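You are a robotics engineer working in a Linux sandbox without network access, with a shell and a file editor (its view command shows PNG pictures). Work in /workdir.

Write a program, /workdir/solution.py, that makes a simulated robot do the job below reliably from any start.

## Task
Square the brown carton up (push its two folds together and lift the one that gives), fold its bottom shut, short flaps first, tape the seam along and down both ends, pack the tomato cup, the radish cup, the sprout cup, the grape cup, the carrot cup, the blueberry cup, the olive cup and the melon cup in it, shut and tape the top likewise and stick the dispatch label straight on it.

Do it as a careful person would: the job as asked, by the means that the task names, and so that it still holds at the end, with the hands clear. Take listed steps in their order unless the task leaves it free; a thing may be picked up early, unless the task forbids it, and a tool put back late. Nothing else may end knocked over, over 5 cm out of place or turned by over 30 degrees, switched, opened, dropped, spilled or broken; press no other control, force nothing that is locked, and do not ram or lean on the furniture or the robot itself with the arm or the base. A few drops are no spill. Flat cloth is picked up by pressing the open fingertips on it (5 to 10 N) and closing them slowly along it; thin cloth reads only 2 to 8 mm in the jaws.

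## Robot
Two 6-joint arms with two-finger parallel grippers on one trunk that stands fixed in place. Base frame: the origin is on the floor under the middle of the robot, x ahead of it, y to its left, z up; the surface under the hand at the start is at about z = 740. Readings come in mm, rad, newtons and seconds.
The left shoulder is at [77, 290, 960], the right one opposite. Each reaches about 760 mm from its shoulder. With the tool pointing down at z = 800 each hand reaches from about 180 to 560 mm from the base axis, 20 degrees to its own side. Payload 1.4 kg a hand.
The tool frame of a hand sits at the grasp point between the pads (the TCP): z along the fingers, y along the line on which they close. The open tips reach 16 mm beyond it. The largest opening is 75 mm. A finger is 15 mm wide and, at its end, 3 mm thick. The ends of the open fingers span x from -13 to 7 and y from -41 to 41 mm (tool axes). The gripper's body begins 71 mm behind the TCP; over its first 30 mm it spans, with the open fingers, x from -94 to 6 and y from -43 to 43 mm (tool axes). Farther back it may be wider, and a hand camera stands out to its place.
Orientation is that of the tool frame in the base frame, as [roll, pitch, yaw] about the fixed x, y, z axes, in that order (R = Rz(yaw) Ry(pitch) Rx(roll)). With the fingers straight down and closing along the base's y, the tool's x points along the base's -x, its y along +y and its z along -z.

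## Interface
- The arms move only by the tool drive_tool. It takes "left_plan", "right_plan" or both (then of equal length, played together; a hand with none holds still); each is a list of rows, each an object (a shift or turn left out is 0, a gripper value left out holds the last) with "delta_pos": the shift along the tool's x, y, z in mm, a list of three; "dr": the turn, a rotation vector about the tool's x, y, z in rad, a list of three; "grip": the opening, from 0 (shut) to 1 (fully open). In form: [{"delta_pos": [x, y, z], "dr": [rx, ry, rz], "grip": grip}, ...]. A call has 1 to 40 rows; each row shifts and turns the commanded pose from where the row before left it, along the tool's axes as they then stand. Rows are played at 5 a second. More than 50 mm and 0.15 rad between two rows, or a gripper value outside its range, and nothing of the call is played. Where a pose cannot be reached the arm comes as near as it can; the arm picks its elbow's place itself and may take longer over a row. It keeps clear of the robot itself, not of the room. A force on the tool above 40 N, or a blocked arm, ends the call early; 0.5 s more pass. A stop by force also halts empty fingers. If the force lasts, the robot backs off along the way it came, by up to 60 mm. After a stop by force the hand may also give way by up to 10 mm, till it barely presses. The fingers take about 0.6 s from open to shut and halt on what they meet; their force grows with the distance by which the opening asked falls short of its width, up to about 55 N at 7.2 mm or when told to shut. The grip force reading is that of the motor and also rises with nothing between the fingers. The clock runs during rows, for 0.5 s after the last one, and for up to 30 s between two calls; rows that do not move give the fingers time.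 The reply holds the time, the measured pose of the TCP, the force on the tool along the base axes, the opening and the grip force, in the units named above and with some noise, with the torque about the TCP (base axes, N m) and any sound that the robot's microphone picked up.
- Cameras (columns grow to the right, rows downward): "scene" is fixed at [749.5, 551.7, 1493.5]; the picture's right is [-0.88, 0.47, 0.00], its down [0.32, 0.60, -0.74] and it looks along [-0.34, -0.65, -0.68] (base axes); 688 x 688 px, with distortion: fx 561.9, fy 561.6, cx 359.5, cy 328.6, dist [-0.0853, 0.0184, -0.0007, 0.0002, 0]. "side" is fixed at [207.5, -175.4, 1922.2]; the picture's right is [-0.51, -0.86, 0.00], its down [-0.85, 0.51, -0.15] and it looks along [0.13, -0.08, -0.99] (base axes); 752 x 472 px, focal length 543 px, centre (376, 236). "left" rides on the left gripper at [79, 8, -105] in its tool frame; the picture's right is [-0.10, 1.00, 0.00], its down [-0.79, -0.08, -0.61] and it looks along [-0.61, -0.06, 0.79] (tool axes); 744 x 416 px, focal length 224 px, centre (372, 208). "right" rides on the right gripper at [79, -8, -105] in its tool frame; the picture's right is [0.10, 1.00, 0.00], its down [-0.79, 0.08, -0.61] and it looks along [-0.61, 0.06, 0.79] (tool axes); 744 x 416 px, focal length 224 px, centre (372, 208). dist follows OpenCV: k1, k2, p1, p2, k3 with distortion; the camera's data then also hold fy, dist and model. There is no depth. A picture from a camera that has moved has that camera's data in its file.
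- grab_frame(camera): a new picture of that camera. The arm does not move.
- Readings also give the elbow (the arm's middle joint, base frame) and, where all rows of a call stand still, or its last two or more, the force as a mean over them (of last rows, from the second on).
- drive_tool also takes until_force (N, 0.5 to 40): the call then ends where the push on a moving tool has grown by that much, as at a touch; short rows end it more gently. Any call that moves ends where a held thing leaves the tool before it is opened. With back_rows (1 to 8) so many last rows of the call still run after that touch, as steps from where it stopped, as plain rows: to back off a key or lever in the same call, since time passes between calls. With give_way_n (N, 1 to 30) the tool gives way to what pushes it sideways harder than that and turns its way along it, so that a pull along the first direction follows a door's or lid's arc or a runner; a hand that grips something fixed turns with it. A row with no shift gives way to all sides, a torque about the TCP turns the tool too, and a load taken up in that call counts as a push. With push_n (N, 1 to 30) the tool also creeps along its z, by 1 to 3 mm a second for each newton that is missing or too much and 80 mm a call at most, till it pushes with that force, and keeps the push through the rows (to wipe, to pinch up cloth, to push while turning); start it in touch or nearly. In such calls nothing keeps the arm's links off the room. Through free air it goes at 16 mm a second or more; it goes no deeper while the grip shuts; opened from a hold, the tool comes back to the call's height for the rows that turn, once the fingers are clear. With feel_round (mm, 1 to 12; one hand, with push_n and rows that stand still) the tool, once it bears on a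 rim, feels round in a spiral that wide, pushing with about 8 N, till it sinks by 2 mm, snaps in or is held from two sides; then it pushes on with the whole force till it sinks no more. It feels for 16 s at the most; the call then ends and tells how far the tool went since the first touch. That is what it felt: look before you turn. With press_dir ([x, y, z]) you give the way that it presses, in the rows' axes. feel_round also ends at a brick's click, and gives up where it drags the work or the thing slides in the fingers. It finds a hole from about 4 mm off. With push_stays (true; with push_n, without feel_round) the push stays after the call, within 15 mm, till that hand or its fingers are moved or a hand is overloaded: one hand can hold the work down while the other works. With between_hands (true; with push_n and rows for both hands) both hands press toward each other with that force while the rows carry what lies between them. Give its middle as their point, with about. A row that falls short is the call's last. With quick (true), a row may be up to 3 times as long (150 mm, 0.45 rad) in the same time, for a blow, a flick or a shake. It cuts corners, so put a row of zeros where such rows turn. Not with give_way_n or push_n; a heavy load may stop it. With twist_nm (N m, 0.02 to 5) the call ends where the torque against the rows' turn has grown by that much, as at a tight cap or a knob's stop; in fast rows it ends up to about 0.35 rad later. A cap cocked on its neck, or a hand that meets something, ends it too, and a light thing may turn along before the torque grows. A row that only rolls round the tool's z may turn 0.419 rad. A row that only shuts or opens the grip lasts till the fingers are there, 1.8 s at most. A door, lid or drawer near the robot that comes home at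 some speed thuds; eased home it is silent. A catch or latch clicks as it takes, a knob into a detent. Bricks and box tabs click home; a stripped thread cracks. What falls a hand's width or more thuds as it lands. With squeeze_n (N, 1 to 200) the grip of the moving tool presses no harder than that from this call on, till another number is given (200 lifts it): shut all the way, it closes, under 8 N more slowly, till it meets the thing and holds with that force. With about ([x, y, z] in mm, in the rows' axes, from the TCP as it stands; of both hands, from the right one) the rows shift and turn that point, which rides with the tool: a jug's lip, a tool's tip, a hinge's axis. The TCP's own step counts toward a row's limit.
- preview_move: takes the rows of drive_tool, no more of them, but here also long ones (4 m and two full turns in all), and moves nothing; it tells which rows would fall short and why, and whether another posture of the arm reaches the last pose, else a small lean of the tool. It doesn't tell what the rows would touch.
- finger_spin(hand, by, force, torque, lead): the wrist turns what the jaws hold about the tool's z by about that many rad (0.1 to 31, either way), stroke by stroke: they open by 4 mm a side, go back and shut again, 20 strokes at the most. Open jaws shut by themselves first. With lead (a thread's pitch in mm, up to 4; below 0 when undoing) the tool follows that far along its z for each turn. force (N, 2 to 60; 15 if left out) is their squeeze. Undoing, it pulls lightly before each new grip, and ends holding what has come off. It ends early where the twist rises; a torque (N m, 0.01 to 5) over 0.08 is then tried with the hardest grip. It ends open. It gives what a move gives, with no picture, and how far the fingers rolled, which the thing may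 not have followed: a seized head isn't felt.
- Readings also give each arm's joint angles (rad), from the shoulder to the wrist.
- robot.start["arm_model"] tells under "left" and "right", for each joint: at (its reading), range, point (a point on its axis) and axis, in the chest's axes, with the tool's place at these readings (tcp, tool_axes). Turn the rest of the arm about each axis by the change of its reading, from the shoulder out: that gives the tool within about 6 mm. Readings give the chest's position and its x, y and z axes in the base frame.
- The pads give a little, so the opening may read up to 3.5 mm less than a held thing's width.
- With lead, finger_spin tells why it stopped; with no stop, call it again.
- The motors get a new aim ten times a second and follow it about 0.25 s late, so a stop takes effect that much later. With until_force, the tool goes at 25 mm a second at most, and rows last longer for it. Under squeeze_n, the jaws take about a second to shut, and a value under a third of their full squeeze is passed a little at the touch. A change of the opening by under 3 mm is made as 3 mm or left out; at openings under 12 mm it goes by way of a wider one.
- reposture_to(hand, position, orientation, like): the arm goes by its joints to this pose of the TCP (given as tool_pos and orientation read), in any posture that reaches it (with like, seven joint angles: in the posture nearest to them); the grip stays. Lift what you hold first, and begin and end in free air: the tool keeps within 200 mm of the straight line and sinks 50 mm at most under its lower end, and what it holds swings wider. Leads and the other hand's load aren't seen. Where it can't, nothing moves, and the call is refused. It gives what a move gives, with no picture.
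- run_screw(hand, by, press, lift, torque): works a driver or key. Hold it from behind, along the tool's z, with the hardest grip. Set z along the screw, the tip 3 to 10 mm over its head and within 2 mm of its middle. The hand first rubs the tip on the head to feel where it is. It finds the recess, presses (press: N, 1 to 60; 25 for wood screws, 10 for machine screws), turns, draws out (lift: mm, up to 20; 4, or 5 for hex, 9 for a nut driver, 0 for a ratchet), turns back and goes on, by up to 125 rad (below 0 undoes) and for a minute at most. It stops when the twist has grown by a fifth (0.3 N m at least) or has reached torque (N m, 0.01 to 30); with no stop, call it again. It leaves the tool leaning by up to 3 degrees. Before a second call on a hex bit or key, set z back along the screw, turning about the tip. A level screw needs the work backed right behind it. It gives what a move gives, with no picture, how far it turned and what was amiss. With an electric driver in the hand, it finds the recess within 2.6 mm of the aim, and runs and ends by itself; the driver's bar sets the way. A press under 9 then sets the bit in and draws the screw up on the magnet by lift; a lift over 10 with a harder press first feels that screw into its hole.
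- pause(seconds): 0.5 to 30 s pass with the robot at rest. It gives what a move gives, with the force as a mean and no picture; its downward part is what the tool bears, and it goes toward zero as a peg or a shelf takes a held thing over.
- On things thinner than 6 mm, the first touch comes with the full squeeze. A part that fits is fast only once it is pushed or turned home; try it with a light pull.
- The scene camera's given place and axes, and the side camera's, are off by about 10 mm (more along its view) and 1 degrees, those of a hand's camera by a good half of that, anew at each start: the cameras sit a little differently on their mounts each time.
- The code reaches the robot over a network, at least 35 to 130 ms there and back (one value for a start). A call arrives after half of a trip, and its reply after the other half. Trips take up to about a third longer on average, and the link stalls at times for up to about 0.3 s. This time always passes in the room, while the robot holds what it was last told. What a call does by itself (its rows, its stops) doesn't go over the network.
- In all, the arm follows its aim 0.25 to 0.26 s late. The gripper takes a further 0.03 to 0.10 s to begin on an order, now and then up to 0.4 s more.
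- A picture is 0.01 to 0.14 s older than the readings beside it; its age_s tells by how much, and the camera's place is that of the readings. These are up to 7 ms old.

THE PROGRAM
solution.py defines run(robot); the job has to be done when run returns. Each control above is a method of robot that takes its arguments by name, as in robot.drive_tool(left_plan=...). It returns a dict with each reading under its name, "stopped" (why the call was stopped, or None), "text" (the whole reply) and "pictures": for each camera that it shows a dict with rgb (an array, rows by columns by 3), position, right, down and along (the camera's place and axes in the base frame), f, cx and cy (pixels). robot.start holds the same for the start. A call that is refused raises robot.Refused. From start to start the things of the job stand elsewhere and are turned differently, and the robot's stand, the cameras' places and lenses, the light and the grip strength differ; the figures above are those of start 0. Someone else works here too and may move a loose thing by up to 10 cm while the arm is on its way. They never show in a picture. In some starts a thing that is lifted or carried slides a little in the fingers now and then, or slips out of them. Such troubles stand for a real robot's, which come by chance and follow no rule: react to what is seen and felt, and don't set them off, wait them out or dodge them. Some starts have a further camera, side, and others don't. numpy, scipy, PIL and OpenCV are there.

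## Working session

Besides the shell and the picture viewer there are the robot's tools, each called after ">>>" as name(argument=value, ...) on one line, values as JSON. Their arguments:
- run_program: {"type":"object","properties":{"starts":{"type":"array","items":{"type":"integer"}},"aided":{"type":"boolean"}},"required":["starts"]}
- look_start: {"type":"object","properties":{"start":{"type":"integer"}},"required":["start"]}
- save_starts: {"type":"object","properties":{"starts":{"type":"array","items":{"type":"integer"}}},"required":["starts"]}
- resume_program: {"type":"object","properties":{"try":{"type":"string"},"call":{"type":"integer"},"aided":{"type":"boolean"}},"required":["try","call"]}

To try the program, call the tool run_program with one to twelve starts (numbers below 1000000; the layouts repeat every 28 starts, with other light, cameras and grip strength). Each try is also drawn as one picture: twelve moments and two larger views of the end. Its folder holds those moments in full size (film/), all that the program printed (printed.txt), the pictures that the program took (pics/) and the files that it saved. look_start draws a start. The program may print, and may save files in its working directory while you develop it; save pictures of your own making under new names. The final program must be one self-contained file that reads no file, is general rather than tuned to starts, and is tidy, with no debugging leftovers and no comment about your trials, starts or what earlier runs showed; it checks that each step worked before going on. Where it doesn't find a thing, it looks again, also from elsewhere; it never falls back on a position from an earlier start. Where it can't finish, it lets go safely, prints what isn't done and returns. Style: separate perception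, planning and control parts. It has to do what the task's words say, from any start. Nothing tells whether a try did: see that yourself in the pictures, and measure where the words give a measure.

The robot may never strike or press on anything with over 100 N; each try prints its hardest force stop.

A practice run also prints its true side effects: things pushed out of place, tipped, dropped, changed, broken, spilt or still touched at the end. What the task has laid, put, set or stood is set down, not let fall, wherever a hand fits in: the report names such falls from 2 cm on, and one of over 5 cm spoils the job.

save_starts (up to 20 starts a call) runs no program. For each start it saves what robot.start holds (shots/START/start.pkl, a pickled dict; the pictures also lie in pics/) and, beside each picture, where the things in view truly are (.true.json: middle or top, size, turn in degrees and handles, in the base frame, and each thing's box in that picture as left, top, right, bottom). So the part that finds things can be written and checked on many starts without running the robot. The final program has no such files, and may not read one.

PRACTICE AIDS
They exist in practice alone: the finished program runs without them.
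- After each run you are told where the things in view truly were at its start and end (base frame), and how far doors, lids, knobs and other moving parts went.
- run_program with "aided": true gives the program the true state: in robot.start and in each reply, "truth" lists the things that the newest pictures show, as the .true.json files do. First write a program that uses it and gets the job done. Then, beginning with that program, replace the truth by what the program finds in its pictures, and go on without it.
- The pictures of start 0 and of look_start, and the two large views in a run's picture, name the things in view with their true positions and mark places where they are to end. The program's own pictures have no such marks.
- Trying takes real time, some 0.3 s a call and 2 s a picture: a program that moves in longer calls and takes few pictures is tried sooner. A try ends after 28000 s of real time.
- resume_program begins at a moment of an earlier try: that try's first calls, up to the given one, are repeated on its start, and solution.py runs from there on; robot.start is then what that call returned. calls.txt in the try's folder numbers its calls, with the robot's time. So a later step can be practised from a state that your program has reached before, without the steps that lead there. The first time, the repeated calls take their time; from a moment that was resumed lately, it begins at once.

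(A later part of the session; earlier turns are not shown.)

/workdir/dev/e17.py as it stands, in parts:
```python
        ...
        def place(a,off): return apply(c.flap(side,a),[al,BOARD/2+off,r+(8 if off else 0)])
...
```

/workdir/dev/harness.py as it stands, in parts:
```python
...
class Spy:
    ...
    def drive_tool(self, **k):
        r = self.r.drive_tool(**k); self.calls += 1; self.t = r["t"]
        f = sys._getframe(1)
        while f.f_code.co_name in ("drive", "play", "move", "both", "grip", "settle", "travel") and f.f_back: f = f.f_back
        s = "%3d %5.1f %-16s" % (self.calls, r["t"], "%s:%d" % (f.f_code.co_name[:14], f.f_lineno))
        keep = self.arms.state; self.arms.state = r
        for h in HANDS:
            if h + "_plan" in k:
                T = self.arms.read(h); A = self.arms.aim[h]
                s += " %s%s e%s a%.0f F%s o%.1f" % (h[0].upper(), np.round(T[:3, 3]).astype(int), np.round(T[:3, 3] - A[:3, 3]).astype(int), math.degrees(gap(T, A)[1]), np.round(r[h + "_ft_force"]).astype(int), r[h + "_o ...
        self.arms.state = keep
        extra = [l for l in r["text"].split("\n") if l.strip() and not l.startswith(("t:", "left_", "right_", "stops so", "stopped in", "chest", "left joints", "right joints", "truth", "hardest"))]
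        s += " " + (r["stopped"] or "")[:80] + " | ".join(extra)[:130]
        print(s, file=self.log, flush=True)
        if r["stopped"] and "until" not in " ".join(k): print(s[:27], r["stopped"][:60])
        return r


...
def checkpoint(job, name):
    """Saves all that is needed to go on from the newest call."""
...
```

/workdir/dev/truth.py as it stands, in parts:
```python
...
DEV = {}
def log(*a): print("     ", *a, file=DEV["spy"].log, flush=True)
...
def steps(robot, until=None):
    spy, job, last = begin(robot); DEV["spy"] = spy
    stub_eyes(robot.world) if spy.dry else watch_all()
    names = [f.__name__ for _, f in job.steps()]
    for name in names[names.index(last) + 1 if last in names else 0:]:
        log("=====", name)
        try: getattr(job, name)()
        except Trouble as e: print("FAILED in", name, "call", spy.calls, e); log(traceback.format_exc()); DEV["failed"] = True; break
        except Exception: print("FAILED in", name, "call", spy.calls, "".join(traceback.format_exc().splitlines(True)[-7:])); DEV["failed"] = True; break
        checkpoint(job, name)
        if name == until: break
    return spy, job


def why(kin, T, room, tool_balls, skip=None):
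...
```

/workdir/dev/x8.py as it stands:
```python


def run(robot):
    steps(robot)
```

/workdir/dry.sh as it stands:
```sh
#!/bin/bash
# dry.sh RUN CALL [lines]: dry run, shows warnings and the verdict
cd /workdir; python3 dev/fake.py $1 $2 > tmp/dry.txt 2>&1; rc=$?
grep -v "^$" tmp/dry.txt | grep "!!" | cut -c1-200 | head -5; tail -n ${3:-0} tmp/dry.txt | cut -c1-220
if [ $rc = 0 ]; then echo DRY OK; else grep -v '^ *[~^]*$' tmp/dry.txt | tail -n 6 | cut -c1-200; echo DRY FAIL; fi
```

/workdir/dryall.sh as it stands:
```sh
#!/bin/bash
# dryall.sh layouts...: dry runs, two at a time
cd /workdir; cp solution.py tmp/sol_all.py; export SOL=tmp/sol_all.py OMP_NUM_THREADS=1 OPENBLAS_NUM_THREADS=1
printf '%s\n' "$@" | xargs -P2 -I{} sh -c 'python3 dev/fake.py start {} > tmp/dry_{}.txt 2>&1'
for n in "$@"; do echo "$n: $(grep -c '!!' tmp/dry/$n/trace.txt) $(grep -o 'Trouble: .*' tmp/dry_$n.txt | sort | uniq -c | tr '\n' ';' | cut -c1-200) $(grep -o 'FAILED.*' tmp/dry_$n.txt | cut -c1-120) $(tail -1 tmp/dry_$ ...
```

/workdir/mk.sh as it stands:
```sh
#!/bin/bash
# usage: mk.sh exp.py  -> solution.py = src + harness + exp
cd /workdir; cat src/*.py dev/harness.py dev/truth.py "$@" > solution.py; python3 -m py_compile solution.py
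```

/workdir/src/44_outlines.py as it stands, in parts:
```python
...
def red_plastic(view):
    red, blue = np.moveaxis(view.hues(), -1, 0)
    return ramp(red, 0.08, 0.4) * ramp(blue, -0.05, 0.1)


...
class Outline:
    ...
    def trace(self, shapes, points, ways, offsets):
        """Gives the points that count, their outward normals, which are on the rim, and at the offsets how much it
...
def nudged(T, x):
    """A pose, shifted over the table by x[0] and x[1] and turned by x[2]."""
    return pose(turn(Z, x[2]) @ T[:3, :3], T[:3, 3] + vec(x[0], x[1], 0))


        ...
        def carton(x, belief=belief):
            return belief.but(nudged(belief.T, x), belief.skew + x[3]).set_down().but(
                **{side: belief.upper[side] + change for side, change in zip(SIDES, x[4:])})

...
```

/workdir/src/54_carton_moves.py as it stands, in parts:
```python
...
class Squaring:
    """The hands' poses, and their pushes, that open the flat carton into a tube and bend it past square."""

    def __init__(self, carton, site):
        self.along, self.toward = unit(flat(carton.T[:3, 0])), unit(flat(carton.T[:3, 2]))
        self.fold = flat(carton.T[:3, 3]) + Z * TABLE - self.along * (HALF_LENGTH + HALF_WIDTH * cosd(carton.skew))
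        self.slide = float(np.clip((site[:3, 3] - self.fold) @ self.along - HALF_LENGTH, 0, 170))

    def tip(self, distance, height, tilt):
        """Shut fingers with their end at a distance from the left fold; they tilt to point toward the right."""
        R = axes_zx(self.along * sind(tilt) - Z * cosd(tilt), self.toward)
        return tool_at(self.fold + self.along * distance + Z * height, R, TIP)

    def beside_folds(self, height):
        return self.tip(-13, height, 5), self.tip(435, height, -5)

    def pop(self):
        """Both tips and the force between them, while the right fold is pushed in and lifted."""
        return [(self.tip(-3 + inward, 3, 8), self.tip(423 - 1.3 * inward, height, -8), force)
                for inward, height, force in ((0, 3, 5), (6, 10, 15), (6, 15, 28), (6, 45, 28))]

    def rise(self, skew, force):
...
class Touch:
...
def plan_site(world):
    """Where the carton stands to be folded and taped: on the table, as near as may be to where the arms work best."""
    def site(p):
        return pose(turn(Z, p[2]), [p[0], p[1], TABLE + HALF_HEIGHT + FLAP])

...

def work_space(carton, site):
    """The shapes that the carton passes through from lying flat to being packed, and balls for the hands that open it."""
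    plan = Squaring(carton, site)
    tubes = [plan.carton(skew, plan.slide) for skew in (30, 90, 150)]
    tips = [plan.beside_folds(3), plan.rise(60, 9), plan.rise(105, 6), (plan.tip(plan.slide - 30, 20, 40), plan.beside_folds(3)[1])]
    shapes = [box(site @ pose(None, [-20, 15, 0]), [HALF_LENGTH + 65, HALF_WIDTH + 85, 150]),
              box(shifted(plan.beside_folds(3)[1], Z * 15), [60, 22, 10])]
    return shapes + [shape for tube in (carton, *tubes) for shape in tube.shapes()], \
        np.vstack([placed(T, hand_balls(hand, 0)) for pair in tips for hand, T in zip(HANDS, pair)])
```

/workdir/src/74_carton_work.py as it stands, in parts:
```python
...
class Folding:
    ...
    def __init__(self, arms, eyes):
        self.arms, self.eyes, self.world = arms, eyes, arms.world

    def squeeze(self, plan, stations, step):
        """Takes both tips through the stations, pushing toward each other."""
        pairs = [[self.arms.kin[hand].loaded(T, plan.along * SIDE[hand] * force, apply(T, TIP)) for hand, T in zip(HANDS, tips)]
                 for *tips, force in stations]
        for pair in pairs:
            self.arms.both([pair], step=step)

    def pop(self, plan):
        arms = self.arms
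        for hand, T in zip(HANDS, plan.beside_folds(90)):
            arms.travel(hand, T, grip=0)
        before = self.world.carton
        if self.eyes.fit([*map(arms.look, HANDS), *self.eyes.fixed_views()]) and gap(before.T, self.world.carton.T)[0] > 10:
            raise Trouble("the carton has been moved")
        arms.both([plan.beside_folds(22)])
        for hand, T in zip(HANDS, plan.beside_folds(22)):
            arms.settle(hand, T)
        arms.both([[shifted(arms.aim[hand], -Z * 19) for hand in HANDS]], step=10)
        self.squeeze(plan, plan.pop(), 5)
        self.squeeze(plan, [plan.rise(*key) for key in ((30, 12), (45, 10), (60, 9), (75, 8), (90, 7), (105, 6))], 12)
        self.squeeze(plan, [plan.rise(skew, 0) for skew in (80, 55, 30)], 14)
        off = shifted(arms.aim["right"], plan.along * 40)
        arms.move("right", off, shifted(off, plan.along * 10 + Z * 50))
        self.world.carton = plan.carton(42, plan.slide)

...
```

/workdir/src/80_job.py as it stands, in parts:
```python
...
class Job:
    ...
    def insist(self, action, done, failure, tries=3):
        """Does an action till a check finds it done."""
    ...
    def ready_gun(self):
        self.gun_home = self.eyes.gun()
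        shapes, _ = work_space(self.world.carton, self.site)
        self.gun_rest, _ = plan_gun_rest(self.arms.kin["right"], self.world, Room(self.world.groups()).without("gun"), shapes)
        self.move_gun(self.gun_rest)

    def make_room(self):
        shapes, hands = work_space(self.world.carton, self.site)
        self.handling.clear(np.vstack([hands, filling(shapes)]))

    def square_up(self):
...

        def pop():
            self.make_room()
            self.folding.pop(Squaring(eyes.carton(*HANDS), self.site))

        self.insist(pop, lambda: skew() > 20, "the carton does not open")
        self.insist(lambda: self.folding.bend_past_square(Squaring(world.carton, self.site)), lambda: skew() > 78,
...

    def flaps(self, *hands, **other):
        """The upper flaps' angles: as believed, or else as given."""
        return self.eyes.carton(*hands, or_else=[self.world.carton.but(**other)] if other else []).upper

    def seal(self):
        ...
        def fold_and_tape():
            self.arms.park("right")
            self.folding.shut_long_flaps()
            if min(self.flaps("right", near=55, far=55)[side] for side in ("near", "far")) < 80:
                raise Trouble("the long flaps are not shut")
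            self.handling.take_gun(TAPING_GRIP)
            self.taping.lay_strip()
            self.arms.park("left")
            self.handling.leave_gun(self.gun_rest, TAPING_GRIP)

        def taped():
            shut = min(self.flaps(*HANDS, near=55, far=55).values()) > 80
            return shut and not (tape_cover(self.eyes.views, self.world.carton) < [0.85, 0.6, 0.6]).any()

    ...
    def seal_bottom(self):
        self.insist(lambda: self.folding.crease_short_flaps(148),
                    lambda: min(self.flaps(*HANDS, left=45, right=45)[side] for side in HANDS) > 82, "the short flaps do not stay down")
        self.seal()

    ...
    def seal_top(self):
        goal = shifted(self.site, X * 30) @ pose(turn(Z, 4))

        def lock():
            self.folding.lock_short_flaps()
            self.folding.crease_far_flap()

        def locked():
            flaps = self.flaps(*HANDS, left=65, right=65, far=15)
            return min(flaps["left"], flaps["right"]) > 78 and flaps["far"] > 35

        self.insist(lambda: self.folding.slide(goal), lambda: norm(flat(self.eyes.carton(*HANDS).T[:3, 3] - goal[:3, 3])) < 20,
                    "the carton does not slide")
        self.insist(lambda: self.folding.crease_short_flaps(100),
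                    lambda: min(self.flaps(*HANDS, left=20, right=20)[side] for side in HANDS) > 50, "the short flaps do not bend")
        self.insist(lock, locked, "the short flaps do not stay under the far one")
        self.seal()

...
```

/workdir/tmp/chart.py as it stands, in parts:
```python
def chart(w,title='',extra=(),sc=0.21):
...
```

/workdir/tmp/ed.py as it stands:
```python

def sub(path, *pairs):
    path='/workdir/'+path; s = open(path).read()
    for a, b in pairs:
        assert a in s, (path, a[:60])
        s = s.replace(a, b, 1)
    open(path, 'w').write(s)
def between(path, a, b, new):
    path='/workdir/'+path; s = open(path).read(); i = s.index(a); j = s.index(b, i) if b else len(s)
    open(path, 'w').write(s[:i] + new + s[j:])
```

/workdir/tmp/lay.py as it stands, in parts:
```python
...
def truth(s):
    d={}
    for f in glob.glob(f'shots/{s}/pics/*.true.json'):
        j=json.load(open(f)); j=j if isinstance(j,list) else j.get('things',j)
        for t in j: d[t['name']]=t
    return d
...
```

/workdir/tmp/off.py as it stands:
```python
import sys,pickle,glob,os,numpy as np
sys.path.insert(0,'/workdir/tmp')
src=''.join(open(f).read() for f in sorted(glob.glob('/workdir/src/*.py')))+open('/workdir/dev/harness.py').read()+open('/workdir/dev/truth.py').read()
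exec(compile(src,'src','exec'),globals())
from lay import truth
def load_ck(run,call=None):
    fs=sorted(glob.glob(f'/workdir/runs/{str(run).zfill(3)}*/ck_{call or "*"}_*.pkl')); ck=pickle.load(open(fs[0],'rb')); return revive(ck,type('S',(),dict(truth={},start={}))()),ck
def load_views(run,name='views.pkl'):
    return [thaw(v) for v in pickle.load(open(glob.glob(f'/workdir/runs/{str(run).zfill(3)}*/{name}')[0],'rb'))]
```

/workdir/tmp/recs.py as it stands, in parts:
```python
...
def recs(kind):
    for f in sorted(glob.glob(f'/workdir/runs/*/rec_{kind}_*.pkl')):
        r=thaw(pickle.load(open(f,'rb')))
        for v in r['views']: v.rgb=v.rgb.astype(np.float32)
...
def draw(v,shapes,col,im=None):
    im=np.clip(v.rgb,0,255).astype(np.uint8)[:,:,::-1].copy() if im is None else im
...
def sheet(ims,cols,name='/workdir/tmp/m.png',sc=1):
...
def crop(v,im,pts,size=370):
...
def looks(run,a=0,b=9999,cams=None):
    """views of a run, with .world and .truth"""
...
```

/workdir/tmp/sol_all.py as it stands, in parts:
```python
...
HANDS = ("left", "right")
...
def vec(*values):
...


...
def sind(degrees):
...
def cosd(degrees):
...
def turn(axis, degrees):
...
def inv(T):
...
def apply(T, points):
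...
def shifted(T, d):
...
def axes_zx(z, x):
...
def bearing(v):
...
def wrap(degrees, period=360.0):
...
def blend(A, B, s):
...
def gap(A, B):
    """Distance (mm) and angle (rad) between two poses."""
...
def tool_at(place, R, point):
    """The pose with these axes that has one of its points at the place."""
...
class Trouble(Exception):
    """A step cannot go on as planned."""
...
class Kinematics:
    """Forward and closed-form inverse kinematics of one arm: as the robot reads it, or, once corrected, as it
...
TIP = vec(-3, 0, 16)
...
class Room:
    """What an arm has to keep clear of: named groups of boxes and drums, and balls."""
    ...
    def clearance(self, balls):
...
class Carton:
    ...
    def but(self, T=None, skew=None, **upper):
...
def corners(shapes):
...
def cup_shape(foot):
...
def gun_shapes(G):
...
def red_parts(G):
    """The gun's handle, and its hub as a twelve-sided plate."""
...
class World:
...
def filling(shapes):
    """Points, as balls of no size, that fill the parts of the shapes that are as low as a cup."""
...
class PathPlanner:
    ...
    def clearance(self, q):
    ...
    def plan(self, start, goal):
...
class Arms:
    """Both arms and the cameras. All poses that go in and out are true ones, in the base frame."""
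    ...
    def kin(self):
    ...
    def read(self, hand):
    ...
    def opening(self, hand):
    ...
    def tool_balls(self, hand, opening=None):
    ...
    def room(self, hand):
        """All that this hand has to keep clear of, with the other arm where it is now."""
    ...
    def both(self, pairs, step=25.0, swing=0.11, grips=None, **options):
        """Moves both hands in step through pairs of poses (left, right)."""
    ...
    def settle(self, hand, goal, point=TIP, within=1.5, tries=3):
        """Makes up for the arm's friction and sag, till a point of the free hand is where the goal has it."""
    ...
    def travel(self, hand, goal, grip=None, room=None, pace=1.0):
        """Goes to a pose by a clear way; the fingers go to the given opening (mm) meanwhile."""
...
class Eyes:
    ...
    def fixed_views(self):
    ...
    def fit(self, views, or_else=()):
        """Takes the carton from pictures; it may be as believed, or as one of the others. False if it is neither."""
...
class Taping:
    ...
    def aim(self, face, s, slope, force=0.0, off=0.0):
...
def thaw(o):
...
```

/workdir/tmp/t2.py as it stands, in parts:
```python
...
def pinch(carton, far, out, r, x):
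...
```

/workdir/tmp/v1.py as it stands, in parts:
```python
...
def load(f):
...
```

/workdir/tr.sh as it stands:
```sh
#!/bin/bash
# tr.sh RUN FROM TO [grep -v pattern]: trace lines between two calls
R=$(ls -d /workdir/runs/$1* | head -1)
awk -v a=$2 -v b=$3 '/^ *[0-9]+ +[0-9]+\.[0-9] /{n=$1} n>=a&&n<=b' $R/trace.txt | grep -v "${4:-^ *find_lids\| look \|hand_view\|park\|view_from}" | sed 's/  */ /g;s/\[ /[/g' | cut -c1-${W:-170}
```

```bash
cd /workdir; python3 - <<'E'
exec(open('/workdir/tmp/ed.py').read())
sub('src/80_job.py',
('''    def flaps(self, *hands, **other):
        """The upper flaps' angles: as believed, or else as given."""
        return self.eyes.carton(*hands, or_else=[self.world.carton.but(**other)] if other else []).upper
''','''    def bent(self, hands, least, **failed):
        """Whether the upper flaps are bent by the least angles asked. They are as believed, or else near `failed`."""
        flaps = self.eyes.carton(*hands, or_else=[self.world.carton.but(**failed)]).upper
        return all(flaps[side] > angle for side, angle in least.items())
'''),
('''min(self.flaps("right", near=55, far=55)[side] for side in ("near", "far")) < 80:''','''not self.bent(["right"], dict(near=80, far=80), near=55, far=55):'''),
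('''min(self.flaps(*HANDS, near=55, far=55).values()) > 80''','''self.bent(HANDS, dict(near=80, far=80), near=55, far=55)'''),
('''lambda: min(self.flaps(*HANDS, left=45, right=45)[side] for side in HANDS) > 82, "the short''','''lambda: self.bent(HANDS, dict(left=82, right=82), left=45, right=45), "the short'''),
('''        def locked():
            flaps = self.flaps(*HANDS, left=65, right=65, far=15)
            return min(flaps["left"], flaps["right"]) > 78 and flaps["far"] > 35

''',''),
('''lambda: min(self.flaps(*HANDS, left=20, right=20)[side] for side in HANDS) > 50,''','''lambda: self.bent(HANDS, dict(left=50, right=50), left=20, right=20),'''),
('''        self.insist(lock, locked, "the short''','''        self.insist(lock, lambda: self.bent(HANDS, dict(left=78, right=78, far=35), left=65, right=65, far=15),
                    "the short'''))
open('dev/truth.py','a').write('''

_travel = Arms.travel
def travel_logged(self, hand, goal, grip=None, room=None, pace=1.0):
    try: return _travel(self, hand, goal, grip, room, pace)
    except Trouble as e:
        f = sys._getframe(1)
        s = "?? %s:%d %s %s %s: %s" % (f.f_code.co_name, f.f_lineno, hand, goal[:3, 3].round(), why(self.kin[hand], goal, room or self.room(hand), self.tool_balls(hand, max(self.opening(hand), grip or 0))), e)
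        log(s)
        if self.robot.dry: checkpoint(DEV["job"], "trouble")
        raise
Arms.travel = travel_logged
''')
sub('dev/truth.py',('DEV["spy"] = spy\n    stub','DEV.update(spy=spy, job=job)\n    stub'))
sub('dev/harness.py',('"settle", "travel")','"settle", "travel", "travel_logged")'))
sub('dryall.sh',('''$(grep -o 'Trouble: .*' tmp/dry_$n.txt | sort | uniq -c | tr '\\n' ';' | cut -c1-200)''','''$( (grep -o '?? .*' tmp/dry/$n/trace.txt | cut -d: -f1,2; grep -o 'Trouble: the.*' tmp/dry_$n.txt) | sort | uniq -c | tr -s ' ' | tr '\\n' ';' | cut -c1-250)'''))
E
./mk.sh dev/x8.py; ./dryall.sh 1 2 13 4 8 18 24 5 15 16; sed -n '/^def carry_path/,/^class Touch/p' src/54*.py; cat src/52*.py
```

```text
1: 0  3 ?? stand_up:2341 left [189. -18. 942.] j2 0.24 robot/b18 -0 arm 257; FAILED in stand_up call 143 the carton does not turn as it should t=184
2: 0  3 ?? stand_up:2341 right [182. -86. 946.] j2 0.19 robot/b7 -6 arm 319; FAILED in stand_up call 117 the carton does not turn as it should t=146
13: 0  3 ?? stand_up:2341 left [189. -18. 942.] j2 0.24 robot/b18 -0 arm 257; FAILED in stand_up call 130 the carton does not turn as it should t=165
4: 5  3 ?? bend_past_square:2318 right [ 496. -341. 921.] j3 -0.26 carton/b11 43 arm 404; FAILED in square_up call 137 the carton does not stay square t=152
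8: 5  3 ?? bend_past_square:2318 right [ 497. -342. 921.] j3 -0.06 carton/b11 43 arm 404; FAILED in square_up call 111 the carton does not stay square t=123
18: 0  3 ?? pop:2290 right [ 545. -244. 846.] unreachable; FAILED in square_up call 70 the carton does not open t=58
24: 0  3 ?? pop:2290 right [ 560. -224. 846.] unreachable; FAILED in square_up call 70 the carton does not open t=58
5: 0  3 Trouble: there is no way to move the carrot cup; FAILED in square_up call 52 the carton does not open t=64
15: 0  3 ?? stand_up:2341 left [189. -18. 942.] j2 0.24 robot/b18 -0 arm 257; FAILED in stand_up call 117 the carton does not turn as it should t=149
16: 0  3 ?? stand_up:2341 left [189. -18. 942.] j2 0.24 robot/b18 -0 arm 257; FAILED in stand_up call 143 the carton does not turn as it should t=176
def carry_path(carton, goal, count, lift):
    """The carton's poses from where it stands to the goal, clear of the table."""
    path = [carton.but(blend(carton.T, goal, k / count)).set_down().T for k in range(count + 1)]
    return [path[0]] + [shifted(T, Z * lift) for T in path] + [path[-1]]


def flap_grip(carton, along, slant, bend, flip, depth=26.0):
    """In the carton's frame: the pads on both faces of the far flap, the fingers coming over its edge."""
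    R = axes_zy(-Z * cosd(slant) + X * sind(slant), Y * flip)
    return carton.but(np.eye(4)).flap("far", bend) @ pose(R, [along, 0, FLAP - depth])


def plan_stand_up(kin, hand, carton, room, goal):
    """The tool poses by which one hand, holding the lying carton's uppermost flap, stands it up at the goal."""
    body, balls = Room(carton.but(np.eye(4)).groups()), hand_balls(hand, 30)

    def grips(p, flip, path):
        bends = np.interp(np.linspace(0, 1, len(path)), [0.35, 0.85], p[2:]) + carton.upper["far"]
        return [flap_grip(carton, p[0], p[1], bend, flip) for bend in bends]

    def trouble(p, flip, path=carry_path(carton, goal, 4, 10)):
        local = grips(p, flip, path)
        values = [strain(kin, T @ grip, room, balls)[0] for T, grip in zip(path, local)]
        for T, grip in ((path[0], local[0]), (path[-1], local[-1])):
            gaps = body.gaps(placed(grip, balls))
            gaps[body.names.index("far flap"), FINGERS] = 99
            values += [1 - gaps.min() / 16, strain(kin, backed(T @ grip, 50), room, balls)[0]]
        strained = max(0, abs(p[0]) - 75) / 10 + max(0, abs(p[1]) - 50) / 10 + max(0, np.abs(p[2:]).max() - 15) / 5
        return max(values) + 0.2 * np.mean(values) + abs(p[0]) / 300 + np.abs(p[2:]).sum() / 150 + strained

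    seeds = [(along, slant, -10, 10) for along in (-60, 0, 60) for slant in (-45, -25, 0, 25, 45)]
    value, flip, p = min((value, flip, tuple(p)) for flip in (1, -1)
                         for p, value in [minimise(lambda p: trouble(p, flip), seeds, (15, 10, 8, 8), rounds=12)])
    path = carry_path(carton, goal, 6, 10)
    return value, [T @ grip for T, grip in zip(path, grips(np.array(p), flip, path))]


class Touch:


# ============================================== planning: cups and the tape gun

LID_SKIRT = 55.0


def cup_grip(foot, head, lean):
    """The pads on the lid of an upright cup. A hand that leans far takes it with its very ends."""
    return tool_at(foot + Z * LID_SKIRT, down(foot, head, lean)[:3, :3], vec(-6, 0, np.interp(abs(lean), [35, 65], [2, 9])))


def grip_options(kin, hand, room, foot, lean):
    """The least strain with which a hand at this lean takes or leaves a cup, and its heading then."""
    balls, options = hand_balls(hand, FULL_OPENING), []
    for aside in range(-180, 180, 15) if abs(lean) < 50 else range(-30, 31, 5):
        head = bearing(foot - kin.base) + aside
        grip = cup_grip(foot, head, lean)
        if kin.slack(grip) > 0:
            poses = (grip, shifted(grip, Z * 70))
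            options.append((max(strain(kin, T, room, balls, want=18)[0] for T in poses) + abs(aside) / 1000, head))
    return min(options, default=(9.0, 0.0))


def plan_cup_move(kin, hand, room, foot, spots):
    """The best (strain, lean, heading at the cup, spot, heading there) by which to move a cup to one of the spots."""
    plans = []
    for lean in (0, 15, 30, 42, 52, 60, 66):
        value, head = grip_options(kin, hand, room, foot, lean)
        for rank, spot in enumerate(spots if value < 1 else []):
            there, last = grip_options(kin, hand, room, spot, lean)
            plans.append((max(value, there) + lean / 250 + rank / 40, lean, head, spot, last))
            if there < 0.3:
                break
    return min(plans, key=lambda plan: plan[0], default=(9.0,))


def free_spots(world, room, near, keep_out):
    """Places on the table with room for a cup and a hand round it, those closest to `near` first."""
    grid = plane_grid((150, -750), (800, 650), 25.0, TABLE).reshape(-1, 3)
    balls = np.column_stack([grid + Z * 30, np.full(len(grid), CUP_RADIUS)])
    gaps = room.without("table").gaps(balls).min(0)
    if len(keep_out):
        apart = np.linalg.norm(balls[:, None, :3] - keep_out[None, :, :3], axis=2) - keep_out[:, 3] - CUP_RADIUS
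        gaps = np.minimum(gaps, apart.min(1) + 10)
    spots = [(norm(p - near) - 2 * min(free, 70), k) for k, (p, free) in enumerate(zip(grid, gaps))
             if free > 32 and world.overhang(p) < -70]
    return [grid[k] for _, k in sorted(spots)[:24]]


SLOTS = [((-84, 21), (-93, 58)), ((-88, -21), (-95, -58)), ((87, 21), (94, 58)), ((87, -21), (94, -58)),
         ((-50, 0),), ((11, 21), (1, 58)), ((11, -21), (1, -58)), ((48, 0),)]
FLOOR, RELEASE = -42.0, 61.0


def on_floor(carton, spot):
    """The floor lies lower between the short flaps."""
    return apply(carton.T, [*spot, FLOOR - (BOARD if abs(spot[0]) < HALF_LENGTH - FLAP else 0)])


def plan_packing(kin, hand, room, carton, spot, lean):
    """How a hand at this lean stands a cup near a spot in the carton: the strain, and its poses from above the flaps down."""
    fingers, things = close_hand(hand, RELEASE), room.without("table")

    def way_in(p):
        foot = on_floor(carton, spot + p[1:])
        inward, outward = flat(carton.T[:3, 3] - foot), turn(cross(foot - kin.base, Z), 18)
        grip = cup_grip(np.zeros(3), bearing(carton.T[:3, 0] * SIDE[hand]) + p[0], lean)
        return [pose(outward, foot + Z * 190 + 0.2 * inward) @ grip] \
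            + [shifted(grip, foot + Z * up + inward * share) for up, share in ((80, 0.08), (36, 0), (0, 0))]

    def trouble(p):
        way, cup = way_in(p), np.append(on_floor(carton, spot + p[1:]) + Z * 50, CUP_RADIUS)
        value = max(strain(kin, way[-1], room, fingers, want=9)[0], *[1 - kin.slack(T) / 0.25 for T in way[:2]],
                    1 - things.gaps(cup[None]).min() / 9)
        return value + abs(p[0]) / 150 + norm(p[1:]) / 30

    p, value = minimise(trouble, [(aside, 0, 0) for aside in range(-24, 25, 8)], (4, 1.5, 1.5), rounds=10)
    return value, way_in(p)


def plan_cup_into(kin, hand, room, carton, foot, spot):
    """The best (strain, lean, heading at the cup, poses in the carton) by which to pack a cup."""
    middle, plans = np.interp(spot[0] * SIDE[hand], [-85, -50, 10, 50, 88], [-27, -16, 6, 31, 45]), []
    for lean in middle + vec(-3, 0, 4):
        value, head = grip_options(kin, hand, room, foot, lean)
        there, way = plan_packing(kin, hand, room, carton, spot, lean)
        plans.append((max(value, there) + 0.1 * min(value, there) + abs(lean) / 400, lean, head, way))
    return min(plans, key=lambda plan: plan[0])


def plan_nudge(kin, hand, room, start, goal):
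    """The poses by which the backs of the shut fingers slide a cup from beside the carton's middle to its wall, where
    open fingers do not fit. The more they roll toward the cup, the lower they meet it."""
    push, fingers = unit(goal - start), close_hand(hand, 0)
    across = cross(push, Z)
    head = bearing(across * np.sign(across @ (start - kin.base)))

    def behind_cup(p, foot, up, roll):
        R = turn(across, roll) @ down(foot, head + p[0], p[1])[:3, :3]
        return tool_at(foot - push * CUP_RADIUS + Z * (LID_SKIRT + up), R, vec(-12, 8 * np.sign(R[:, 1] @ push), 2))

    def poses(p):
        keys = (start - 4 * push, 38, p[2]), (start - 3 * push, 3, p[2]), ((start + goal) / 2, -6, p[2:].mean()), (goal + 6 * push, -8, p[3])
        return [behind_cup(p, *key) for key in (*keys, (goal - 16 * push, 45, p[2]))]

    def trouble(p):
        crowded = max(strain(kin, T, room, fingers, want=9)[0] for T in poses(p)[1:4])
        return max(crowded, 0.4) + abs(p[0]) / 50 + (abs(p[2] - 5) + abs(p[3] - 16)) / 100

    return poses(minimise(trouble, [(0, lean, 4, roll) for lean in (5, 40) for roll in (6, 14)], (3, 4, 2, 3), rounds=12)[0])


CARRY_GRIP = pose(axes_zy(-Z, Y), [15, 0, 0])
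TAPING_GRIP = pose(axes_zy(-Z, -Y), [40, 0, 0])


def plan_gun_rest(kin, world, room, keep_out):
    """A place for the lying gun where the hand can leave it and take it again the other way round."""
    balls, things = hand_balls("right", 52), room.without("table").plus(work=keep_out)

    def gun_at_rest(p):
        return pose(turn(Z, p[2]), [p[0], p[1], TABLE + GUN_HEIGHT])

    def trouble(p):
        G = gun_at_rest(p)
        values = [strain(kin, shifted(G @ grip, Z * up), room, balls, want=12)[0]
                  for grip in (CARRY_GRIP, TAPING_GRIP) for up in (0, 110)]
        return max(*values, 1 - things.gaps(placed(G, GUN_BALLS)).min() / 22,
                   1 + world.overhang(apply(G, [[40, 0, 0], [128, 26, 0], [200, -10, 0]])) / 40)

    home = world.gun[:3, 3]
    seeds = [(home[0] + x, home[1] + y, bearing(home + vec(x, y, 0) - kin.base) + yaw)
             for x in (-40, 30, 100) for y in (-200, -130, -60, 10) for yaw in (-95, 80, 100)]
    p, _ = minimise(lambda p: max(trouble(p), 0.2) + norm(p[:2] - home[:2]) / 3000, seeds, (30, 30, 12), rounds=20)
    return gun_at_rest(p), trouble(p)
```

```bash
cd /workdir; cat tmp/chart.py | head -30; cat > tmp/a.py <<'E'
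exec(open('/workdir/tmp/chart.py').read()) if False else exec(open('/workdir/tmp/recs.py').read())
W=[thaw(w) for w in pickle.load(open('tmp/worlds.pkl','rb'))]
print(' '.join('%d:(%.0f,%.0f,%.0f)'%(k,*w['carton'].T[:2,3],bearing(w['carton'].T[:3,0])+90) for k,w in enumerate(W)))
E
python3 tmp/a.py
```

```text
def chart(w,title='',extra=(),sc=0.21):
    im=np.full((int(1000*sc),int(1700*sc),3),255,np.uint8); f=lambda p:(np.column_stack([(850-np.atleast_2d(p)[:,1])*sc,(950-np.atleast_2d(p)[:,0])*sc])*16).astype(np.int32)
    def poly(shapes,col,fill=True):
        for s in shapes:
            P=corners([s]) if not s[2] else np.array([s[0][:3,3]+heading(a)*s[1][0] for a in range(0,360,20)]); h=cv2.convexHull(f(P))
            cv2.fillPoly(im,[h],col,cv2.LINE_AA,4) if fill else cv2.polylines(im,[h],True,col,1,cv2.LINE_AA,4)
    poly([w['table']],(200,225,235)); poly(FIXED_SHAPES['robot'][:1]+FIXED_SHAPES['robot'][3:],(90,90,90),False); poly(w['leaflet'],(170,170,170))
    poly(thaw(w['carton']).shapes(),(90,150,200)); poly(gun_shapes(w['gun'])[:4],(0,0,220)) if w['gun'] is not None else 0
    if w['label'] is not None: poly(feeder_shapes(w['label'])[:1],(40,40,40)); poly(feeder_shapes(w['label'])[1:],(255,255,255))
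    for n,p in w['cups'].items(): poly([cup_shape(p)],tuple(int(255*c) for c in LID_COLOURS[n][::-1]))
    poly(extra,(0,150,0),False); cv2.putText(im,title,(3,14),0,0.5,(0,0,0),1); return im
0:(393,-156,7) 1:(335,-120,0) 2:(348,-112,9) 3:(392,294,45) 4:(398,-12,18) 5:(344,-26,-15) 6:(365,-172,3) 7:(436,0,2) 8:(429,-32,14) 9:(425,-15,-23) 10:(485,-20,0) 11:(435,-20,0) 12:(390,-92,7) 13:(335,-20,0) 14:(426,-111,3) 15:(335,-20,0) 16:(335,-120,0) 17:(379,-89,6) 18:(485,-26,16) 19:(485,-170,0) 20:(392,-33,19) 21:(435,-20,0) 22:(399,-22,4) 23:(348,-132,7) 24:(449,-27,30) 25:(335,-20,0) 26:(306,-74,-21) 27:(485,-20,0)
```

```bash
cd /workdir; python3 - <<'E'
exec(open('/workdir/tmp/ed.py').read())
sub('src/54_carton_moves.py',
('''    def __init__(self, carton, site):
''','''    def __init__(self, carton, site, lean=0.0):
        self.lean = lean
'''),
('''they tilt to point toward the right."""
        R = axes_zx(self.along * sind(tilt) - Z * cosd(tilt), self.toward)
        return tool_at(self.fold + self.along * distance + Z * height, R, TIP)
''','''they tilt to point toward the right, and
        lean away from the robot."""
        R = turn(self.along, self.lean) @ axes_zx(self.along * sind(tilt) - Z * cosd(tilt), self.toward)
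        return tool_at(self.fold + self.along * distance + Z * (height + self.lean / 15) + self.toward * self.lean, R, TIP)
'''),
('''    def pop(self):
''','''    def pinch(self):
        return self.tip(-3, 3, 8), self.tip(423, 3, -8), 5

    def pop(self):
'''),
('''        return [(self.tip(-3 + inward, 3, 8), self.tip(423 - 1.3 * inward, height, -8), force)
                for inward, height, force in ((0, 3, 5), (6, 10, 15), (6, 15, 28), (6, 45, 28))]
''','''        return [self.pinch()] + [(self.tip(3, 3, 8), self.tip(415, height, -8), force) for height, force in ((10, 15), (15, 28), (45, 28))]
'''),
('''def carry_path(''','''def handy_place(carton, site):
    """The flat carton, moved as little as it takes to lie well for both arms."""
    x, y, _ = apply(inv(site), carton.T[:3, 3])
    yaw = wrap(bearing(carton.T[:3, 0]) - bearing(site[:3, 0]))
    shift = site[:3, :3] @ vec(np.clip(x, -60, 75) - x, np.clip(y, 10, 35) - y, 0)
    return carton.but(nudged(carton.T, [*shift[:2], np.clip(yaw, -3, 3) - yaw]))


def plan_fetch(kins, carton, site):
    """Stages by which both hands, pinching the flat carton by its folds, bring it to a handy place."""
    goal, ways = handy_place(carton, site).T, []
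    for lean in (0, 8, 16, 24, 32):
        stages = [Squaring(carton.but(blend(carton.T, goal, s)), site, lean) for s in np.linspace(0, 1, 5)]
        slack = min(kins[hand].slack(T) for stage in stages[::4] for height in (3, 90)
                    for hand, T in zip(HANDS, stage.beside_folds(height)))
        ways.append((min(slack, 0.3), -lean, stages))
    return max(ways, key=lambda way: way[:2])[2]


def carry_path('''),
('''def work_space(carton, site):''','''def work_space(kins, carton, site):'''),
('''    plan = Squaring(carton, site)
    tubes = [plan.carton(skew, plan.slide) for skew in (30, 90, 150)]
    tips = [''','''    plan, stages = Squaring(handy_place(carton, site), site), plan_fetch(kins, carton, site)
    tubes = [stage.carton(2) for stage in stages] + [plan.carton(skew, plan.slide) for skew in (30, 90, 150)]
    tips = [stage.beside_folds(3) for stage in stages]
    tips += ['''),
("for tube in (carton, *tubes) for","for tube in tubes for"))
between('src/74_carton_work.py','    def pop(self, plan):','        self.squeeze(plan, plan.pop(), 5)','''    def come_beside_folds(self, plan):
        arms, before = self.arms, self.world.carton
        for hand, T in zip(HANDS, plan.beside_folds(90)):
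            arms.travel(hand, T, grip=0)
        if self.eyes.fit([*map(arms.look, HANDS), *self.eyes.fixed_views()]) and gap(before.T, self.world.carton.T)[0] > 10:
            raise Trouble("the carton has been moved")
        arms.both([plan.beside_folds(22)])
        for hand, T in zip(HANDS, plan.beside_folds(22)):
            arms.settle(hand, T)
        arms.both([[shifted(arms.aim[hand], -Z * 19) for hand in HANDS]], step=10)

    def fetch(self, stages):
        self.come_beside_folds(stages[0])
        for stage in stages:
            self.squeeze(stage, [stage.pinch()], 6)
        self.arms.both([stages[-1].beside_folds(height) for height in (3, 25, 90)], step=12)
        self.world.carton = stages[-1].carton(2)

    def pop(self, plan):
        arms = self.arms
        self.come_beside_folds(plan)
''')
sub('src/80_job.py',("work_space(self.world.carton, self.site)\n        self.gun_rest","work_space(self.arms.kin, self.world.carton, self.site)\n        self.gun_rest"),
("shapes, hands = work_space(self.world.carton","shapes, hands = work_space(self.arms.kin, self.world.carton"),
('''        def pop():
            self.make_room()
            self.folding.pop(Squaring(eyes.carton(*HANDS), self.site))

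''','''        def handy():
            far, angle = gap(eyes.carton(*HANDS).T, handy_place(world.carton, self.site).T)
            return far < 18 and angle < 0.08

        def pop():
            self.make_room()
            if not handy():
                self.insist(lambda: self.folding.fetch(plan_fetch(self.arms.kin, world.carton, self.site)), handy,
                            "the flat carton does not slide")
            self.folding.pop(Squaring(world.carton, self.site))

'''))
E
cat > tmp/a.py <<'E'
exec(open('/workdir/tmp/recs.py').read()); exec(open('/workdir/tmp/chart.py').read())
W=pickle.load(open('tmp/worlds.pkl','rb')); st=pickle.load(open('shots/0/start.pkl','rb')); kin={h:Kinematics(st,h) for h in HANDS}
ims=[]
for k in (5,10,26,24,18,9,20,1,19):
    w=World(); w.__dict__.update(thaw(W[k])); site=plan_site(w); S=plan_fetch(kin,w.carton,site); sh,b=work_space(kin,w.carton,site)
    balls=np.vstack([b,filling(sh)])
    print(k,S[0].lean,S[0].tip(0,0,0)[:3,2].round(2),[n for n,f in w.cups.items() if Room({n:[cup_shape(f)]}).clearance(balls)<12])
    ims.append(chart(W[k],str(k),sh,0.25))
sheet(ims,3)
E
python3 tmp/a.py
```

```text
5 0 [ 0.  0. -1.] ['carrot', 'olive']
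10 0 [ 0.  0. -1.] []
26 0 [ 0.  0. -1.] ['tomato', 'carrot', 'melon']
24 16 [ 0.2  0.1 -1. ] ['sprout']
18 8 [ 0.1  0.  -1. ] []
9 8 [ 0.1 -0.1 -1. ] ['olive']
20 0 [ 0.  0. -1.] ['tomato', 'sprout']
1 0 [ 0.  0. -1.] ['tomato', 'carrot', 'melon']
19 8 [ 0.1  0.  -1. ] ['tomato', 'blueberry']
```

View /workdir/tmp/m.png

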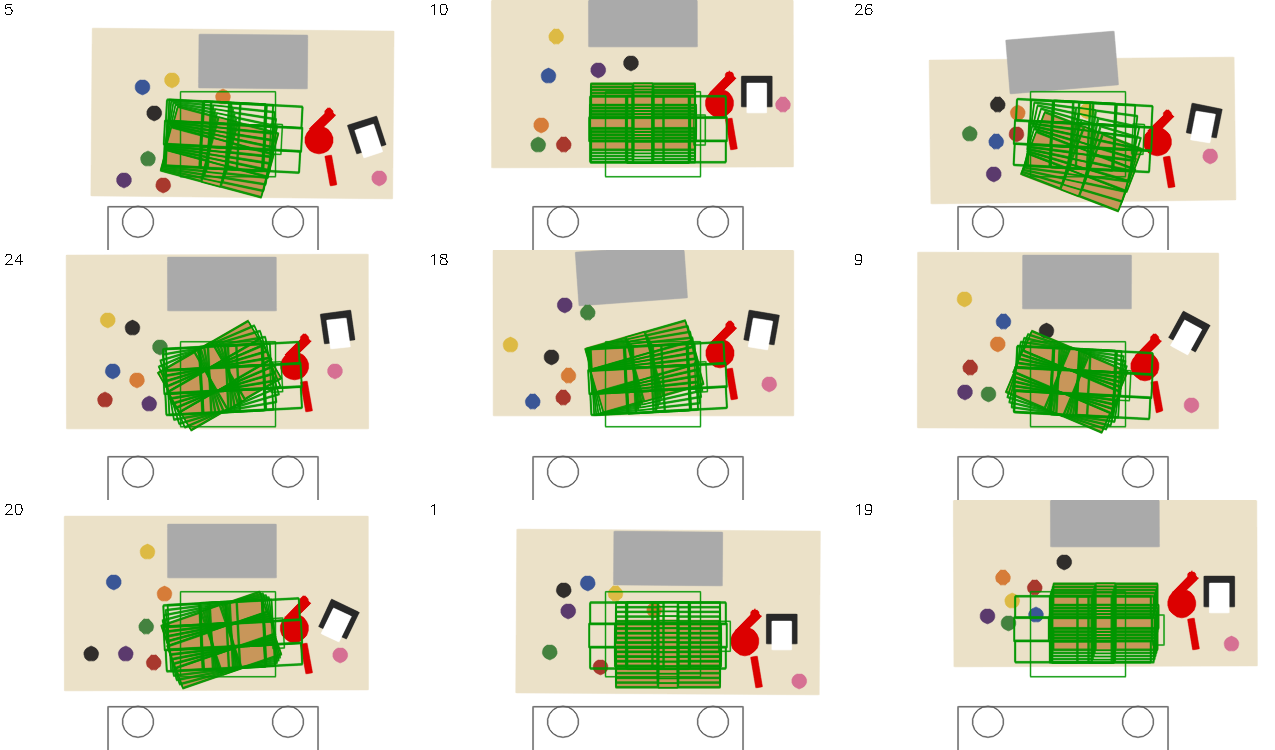

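```bash
cd /workdir; ./mk.sh dev/x8.py; ./dry.sh start 24 1 && (./dryall.sh $(seq 0 27) > tmp/dryall.txt 2>&1 &) ; sleep 1
```

```text
[survey 2] [ready_gun 25] [square_up 114] [stand_up 128] [seal_bottom 231] [turn_over 258] [pack 476] [seal_top 621] [label 646] [gun_back 665] t=1145
DRY OK
```

>>> run_program(starts=[24], aided=true)

```text
start 24: the program ran to its end; ended at 189 s after 88 calls; force stops 0; side effects: none; picture: runs/098_start24/film.png
truly, at the start (base frame, mm): brown carton middle [407.0, 47.0, 742.0], turned -60.0 degrees; tomato cup middle [353.0, 432.0, 770.0], turned 45.0 degrees; brown carton inside top [371.0, 27.0, 828.0], turned -60.0 degrees; radish cup middle [468.0, -488.0, 770.0], turned -143.0 degrees; sprout cup middle [564.0, 212.0, 770.0], turned 168.0 degrees; grape cup middle [337.0, 255.0, 770.0], turned 166.0 degrees; carrot cup middle [431.0, 304.0, 770.0], turned 104.0 degrees; blueberry cup middle [467.0, 401.0, 770.0], turned -117.0 degrees; olive cup middle [641.0, 322.0, 770.0], turned 132.0 degrees; melon cup middle [672.0, 421.0, 770.0], turned 118.0 degrees; dispatch label middle [618.0, -502.0, 815.0], turned -82.0 degrees; brown carton left bottom flap middle [311.0, 39.0, 749.0], turned to 0.0 degrees (shut 90.0, open 0.0); brown carton front bottom flap middle [328.0, 2.0, 742.0], turned to 0.0 degrees (shut 90.0, open 0.0); brown carton left wall middle [387.0, 82.0, 749.0], turned to 2.0 degrees (shut 90.0, open 0.0); brown carton back bottom flap middle [412.0, -145.0, 752.0], turned to 0.0 degrees (shut 90.0, open 0.0); brown carton left top flap middle [463.0, 126.0, 749.0], turned to 0.0 degrees (shut 90.0, open 0.0)
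truly, at the end (base frame, mm): brown carton middle [407.0, 47.0, 742.0], turned -60.0 degrees; tomato cup middle [353.0, 432.0, 770.0], turned 45.0 degrees; brown carton inside top [371.0, 27.0, 828.0], turned -60.0 degrees; radish cup middle [468.0, -488.0, 770.0], turned -143.0 degrees; sprout cup middle [564.0, 212.0, 770.0], turned 168.0 degrees; grape cup middle [337.0, 255.0, 770.0], turned 166.0 degrees; carrot cup middle [431.0, 304.0, 770.0], turned 104.0 degrees; blueberry cup middle [467.0, 401.0, 770.0], turned -117.0 degrees; olive cup middle [641.0, 322.0, 770.0], turned 132.0 degrees; melon cup middle [672.0, 421.0, 770.0], turned 118.0 degrees; dispatch label middle [618.0, -502.0, 815.0], turned -82.0 degrees; red tape gun middle [348.0, -467.0, 769.0], turned -111.0 degrees; label feeder middle [644.0, -498.0, 777.0], turned -82.0 degrees; lost property tub middle [485.0, -915.0, 762.0], turned -90.0 degrees
truly, parts that move: brown carton left bottom flap turns from 90 (shut) to 0 (open) degrees: 0 at the start, 0 to 0 on the way, 0 at the end; brown carton front bottom flap turns from 90 (shut) to 0 (open) degrees: 0 at the start, 0 to 0 on the way, 0 at the end; brown carton left wall turns from 90 (shut) to 0 (open) degrees: 2 at the start, 2 to 2 on the way, 2 at the end; brown carton back bottom flap turns from 90 (shut) to 0 (open) degrees: 0 at the start, 0 to 0 on the way, 0 at the end; brown carton left top flap turns from 90 (shut) to 0 (open) degrees: 0 at the start, 0 to 0 on the way, 0 at the end; brown carton front top flap turns from 90 (shut) to 0 (open) degrees: 0 at the start, 0 to 0 on the way, 0 at the end; brown carton back wall turns from 90 (shut) to 0 (open) degrees: 178 at the start, 178 to 178 on the way, 178 at the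 end; brown carton right bottom flap turns from 90 (shut) to 0 (open) degrees: -0 at the start, -0 to -0 on the way, -0 at the end
[survey 58] FAILED in ready_gun call 88 the tape gun is not to be seen
```

```bash
cd /workdir; ./tr.sh 098 58 90 "find_lids\|File\|\^\^" | head -48; sed -n '/^def find_gun/,/^def find_label/p' src/46*.py; grep -n -A4 "^def red_plastic" src/44*.py;  cat > tmp/a.py <<'E'
exec(open('/workdir/tmp/recs.py').read())
vs=[v for v in looks(98,76,90) if v.camera in('right','side')]
ims=[]
for v in vs:
    G=v.world.gun; pts=corners(gun_shapes(G)); ims+=[crop(v,draw(v,red_parts(G),(0,255,0)),pts,330),crop(v,cv2.cvtColor((np.clip(red_plastic(v),0,1)*255).astype(np.uint8),8),pts,330)]
sheet(ims,4)
E
python3 tmp/a.py
```

```text
 58 138.0 look right ([407.0, 47.0, 742.0], -60.0, 0)
 fit_carton 0.97 at [451. -29. 746.] yaw -60 pitch 90 roll 0 skew 2 up [0, 0, 1, -1] low [0, 0, 0, 0]
 true at [449. -26. 747.] yaw -60 pitch 90 roll 0 skew 2 up [0, 0, 0, 0] low [0, 0, 0, 0]
 find_gun [366. -376. 769.] 10 err [1.5 -2.2 0. ] 0.1
 find_label [620. -502. 815.] -82 err [1.6 0.1 0. ] 0.0
 ===== ready_gun
 59 155.6 hand_view:1998 R[384 -392 944] e[-2 2 0] a1 F[-4 4 -1] o75.0 
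 60 155.6 look right rbf=0 bbf=0 rw=2 ([407.0, 47.0, 742.0], -60.0, 0)
 61 155.6 look scene rbf=0 bbf=0 bw=178 ([407.0, 47.0, 742.0], -60.0, 0)
 62 155.6 look side rbf=0 bbf=0 bw=178 ([407.0, 47.0, 742.0], -60.0, 0)
 find_gun [367. -377. 769.] 10 err [2.1 -2.6 0. ] 0.5
 63 157.7 hand_view:1998 R[384 -392 944] e[-2 2 0] a1 F[-3 2 -1] o75.0 
 64 157.7 look right rbf=0 bbf=0 bw=178 ([407.0, 47.0, 742.0], -60.0, 0)
 65 157.7 look scene rbf=0 bbf=0 bw=178 ([407.0, 47.0, 742.0], -60.0, 0)
 66 157.7 look side rbf=0 bbf=0 bw=178 ([407.0, 47.0, 742.0], -60.0, 0)
 find_gun [367. -377. 769.] 11 err [2.1 -2.6 0. ] 0.5
 67 162.6 take_gun:2273 R[382 -373 880] e[1 1 1] a1 F[-6 1 0] o52.0 
 68 163.8 take_gun:2274 R[380 -373 816] e[-2 1 2] a1 F[0 -1 2] o52.0 
 69 164.6 take_gun:2275 R[380 -373 813] e[-3 2 1] a1 F[-3 2 1] o52.0 
 70 165.5 take_gun:2275 R[383 -374 814] e[-1 2 1] a0 F[-4 1 1] o52.0 
 71 166.3 take_gun:2275 R[382 -374 813] e[-1 2 0] a0 F[2 0 2] o52.0 
 72 166.3 look right rbf=0 bbf=0 bw=178 ([407.0, 47.0, 742.0], -60.0, 0)
 find_gun [366. -375. 769.] 10 err [1. -0.9 0. ] 0.1
 73 167.9 take_gun:2279 R[382 -374 767] e[-1 2 -1] a0 F[0 0 2] o52.0 
 74 169.6 take_gun:2280 R[382 -374 767] e[-1 1 -1] a0 F[-5 1 2] o21.8 
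 75 171.6 take_gun:2285 R[379 -373 858] e[-3 1 -1] a1 F[3 -2 -6] o21.8 
 76 176.2 leave_gun:2289 R[362 -391 859] e[-1 2 0] a1 F[-4 1 -6] o21.8 
 77 178.0 leave_gun:2290 R[361 -390 771] e[-2 3 2] a1 F[-1 -1 -1] o21.8 
 78 178.8 let_go:1916 R[360 -391 770] e[-3 2 1] a1 F[0 1 2] o21.8 
 79 180.1 let_go:1917 R[361 -391 770] e[-2 2 1] a0 F[0 -1 0] o51.8 
 80 181.7 leave_gun:2293 R[362 -392 879] e[-1 1 0] a0 F[0 0 -3] o51.8 
 81 186.3 hand_view:1998 R[367 -453 955] e[-1 2 -1] a0 F[-2 0 -2] o51.8 
 82 186.3 look right rbf=0 bbf=0 bw=178 ([407.0, 47.0, 742.0], -60.0, 0)
 83 186.3 look scene rbf=0 bbf=0 bw=178 ([407.0, 47.0, 742.0], -60.0, 0)
 84 186.3 look side rbf=0 bbf=0 bw=178 ([407.0, 47.0, 742.0], -60.0, 0)
 find_gun None
 85 188.9 hand_view:1998 R[346 -619 1026] e[-1 0 0] a0 F[-7 7 -4] o51.8 
 86 188.9 look right ([407.0, 47.0, 742.0], -60.0, 0)
 87 188.9 look scene ([407.0, 47.0, 742.0], -60.0, 0)
 88 188.9 look side ([407.0, 47.0, 742.0], -60.0, 0)
 find_gun None
 Traceback (most recent call last):
 try: getattr(job, name)()
 self.move_gun(self.gun_rest)
 self.insist(carry, there, "the tape gun does not get to its place")
 if done():
 far, angle = gap(self.eyes.gun(), G)
 raise Trouble("the tape gun is not to be seen")
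def find_gun(views, guess=None):
    """The tape gun that lies on the table, by its red handle and the red hub of its roll."""
    handle, hub = (Plan(views, red_plastic, TABLE + GUN_HEIGHT + up, *around(guess)) for up in (8, HUB[2]))
    G, score = handle.best(lambda yaw: np.minimum(
        handle.means(oblong(60, 10, (5, 0)), yaw, 70) - handle.means(oblong(60, 22, hollow=12), yaw, 90),
        hub.means(lambda x, y: np.hypot(x - HUB[0], y - HUB[1]) < 32, yaw, 170)), range(-90, 140, 4))
    G[2, 3] = TABLE + GUN_HEIGHT
    x, share, _ = fit_shapes([Outline(view, red_plastic) for view in views], lambda x: red_parts(nudged(G, x)),
                          vec(8, 8, 4), (14, 8, 5))
    return nudged(G, x) if score > 0.4 and share > 0.45 else None


def find_label(views, table, guess=None):
15:def red_plastic(view):
16-    red, blue = np.moveaxis(view.hues(), -1, 0)
17-    return ramp(red, 0.08, 0.4) * ramp(blue, -0.05, 0.1)
18-
19-
```

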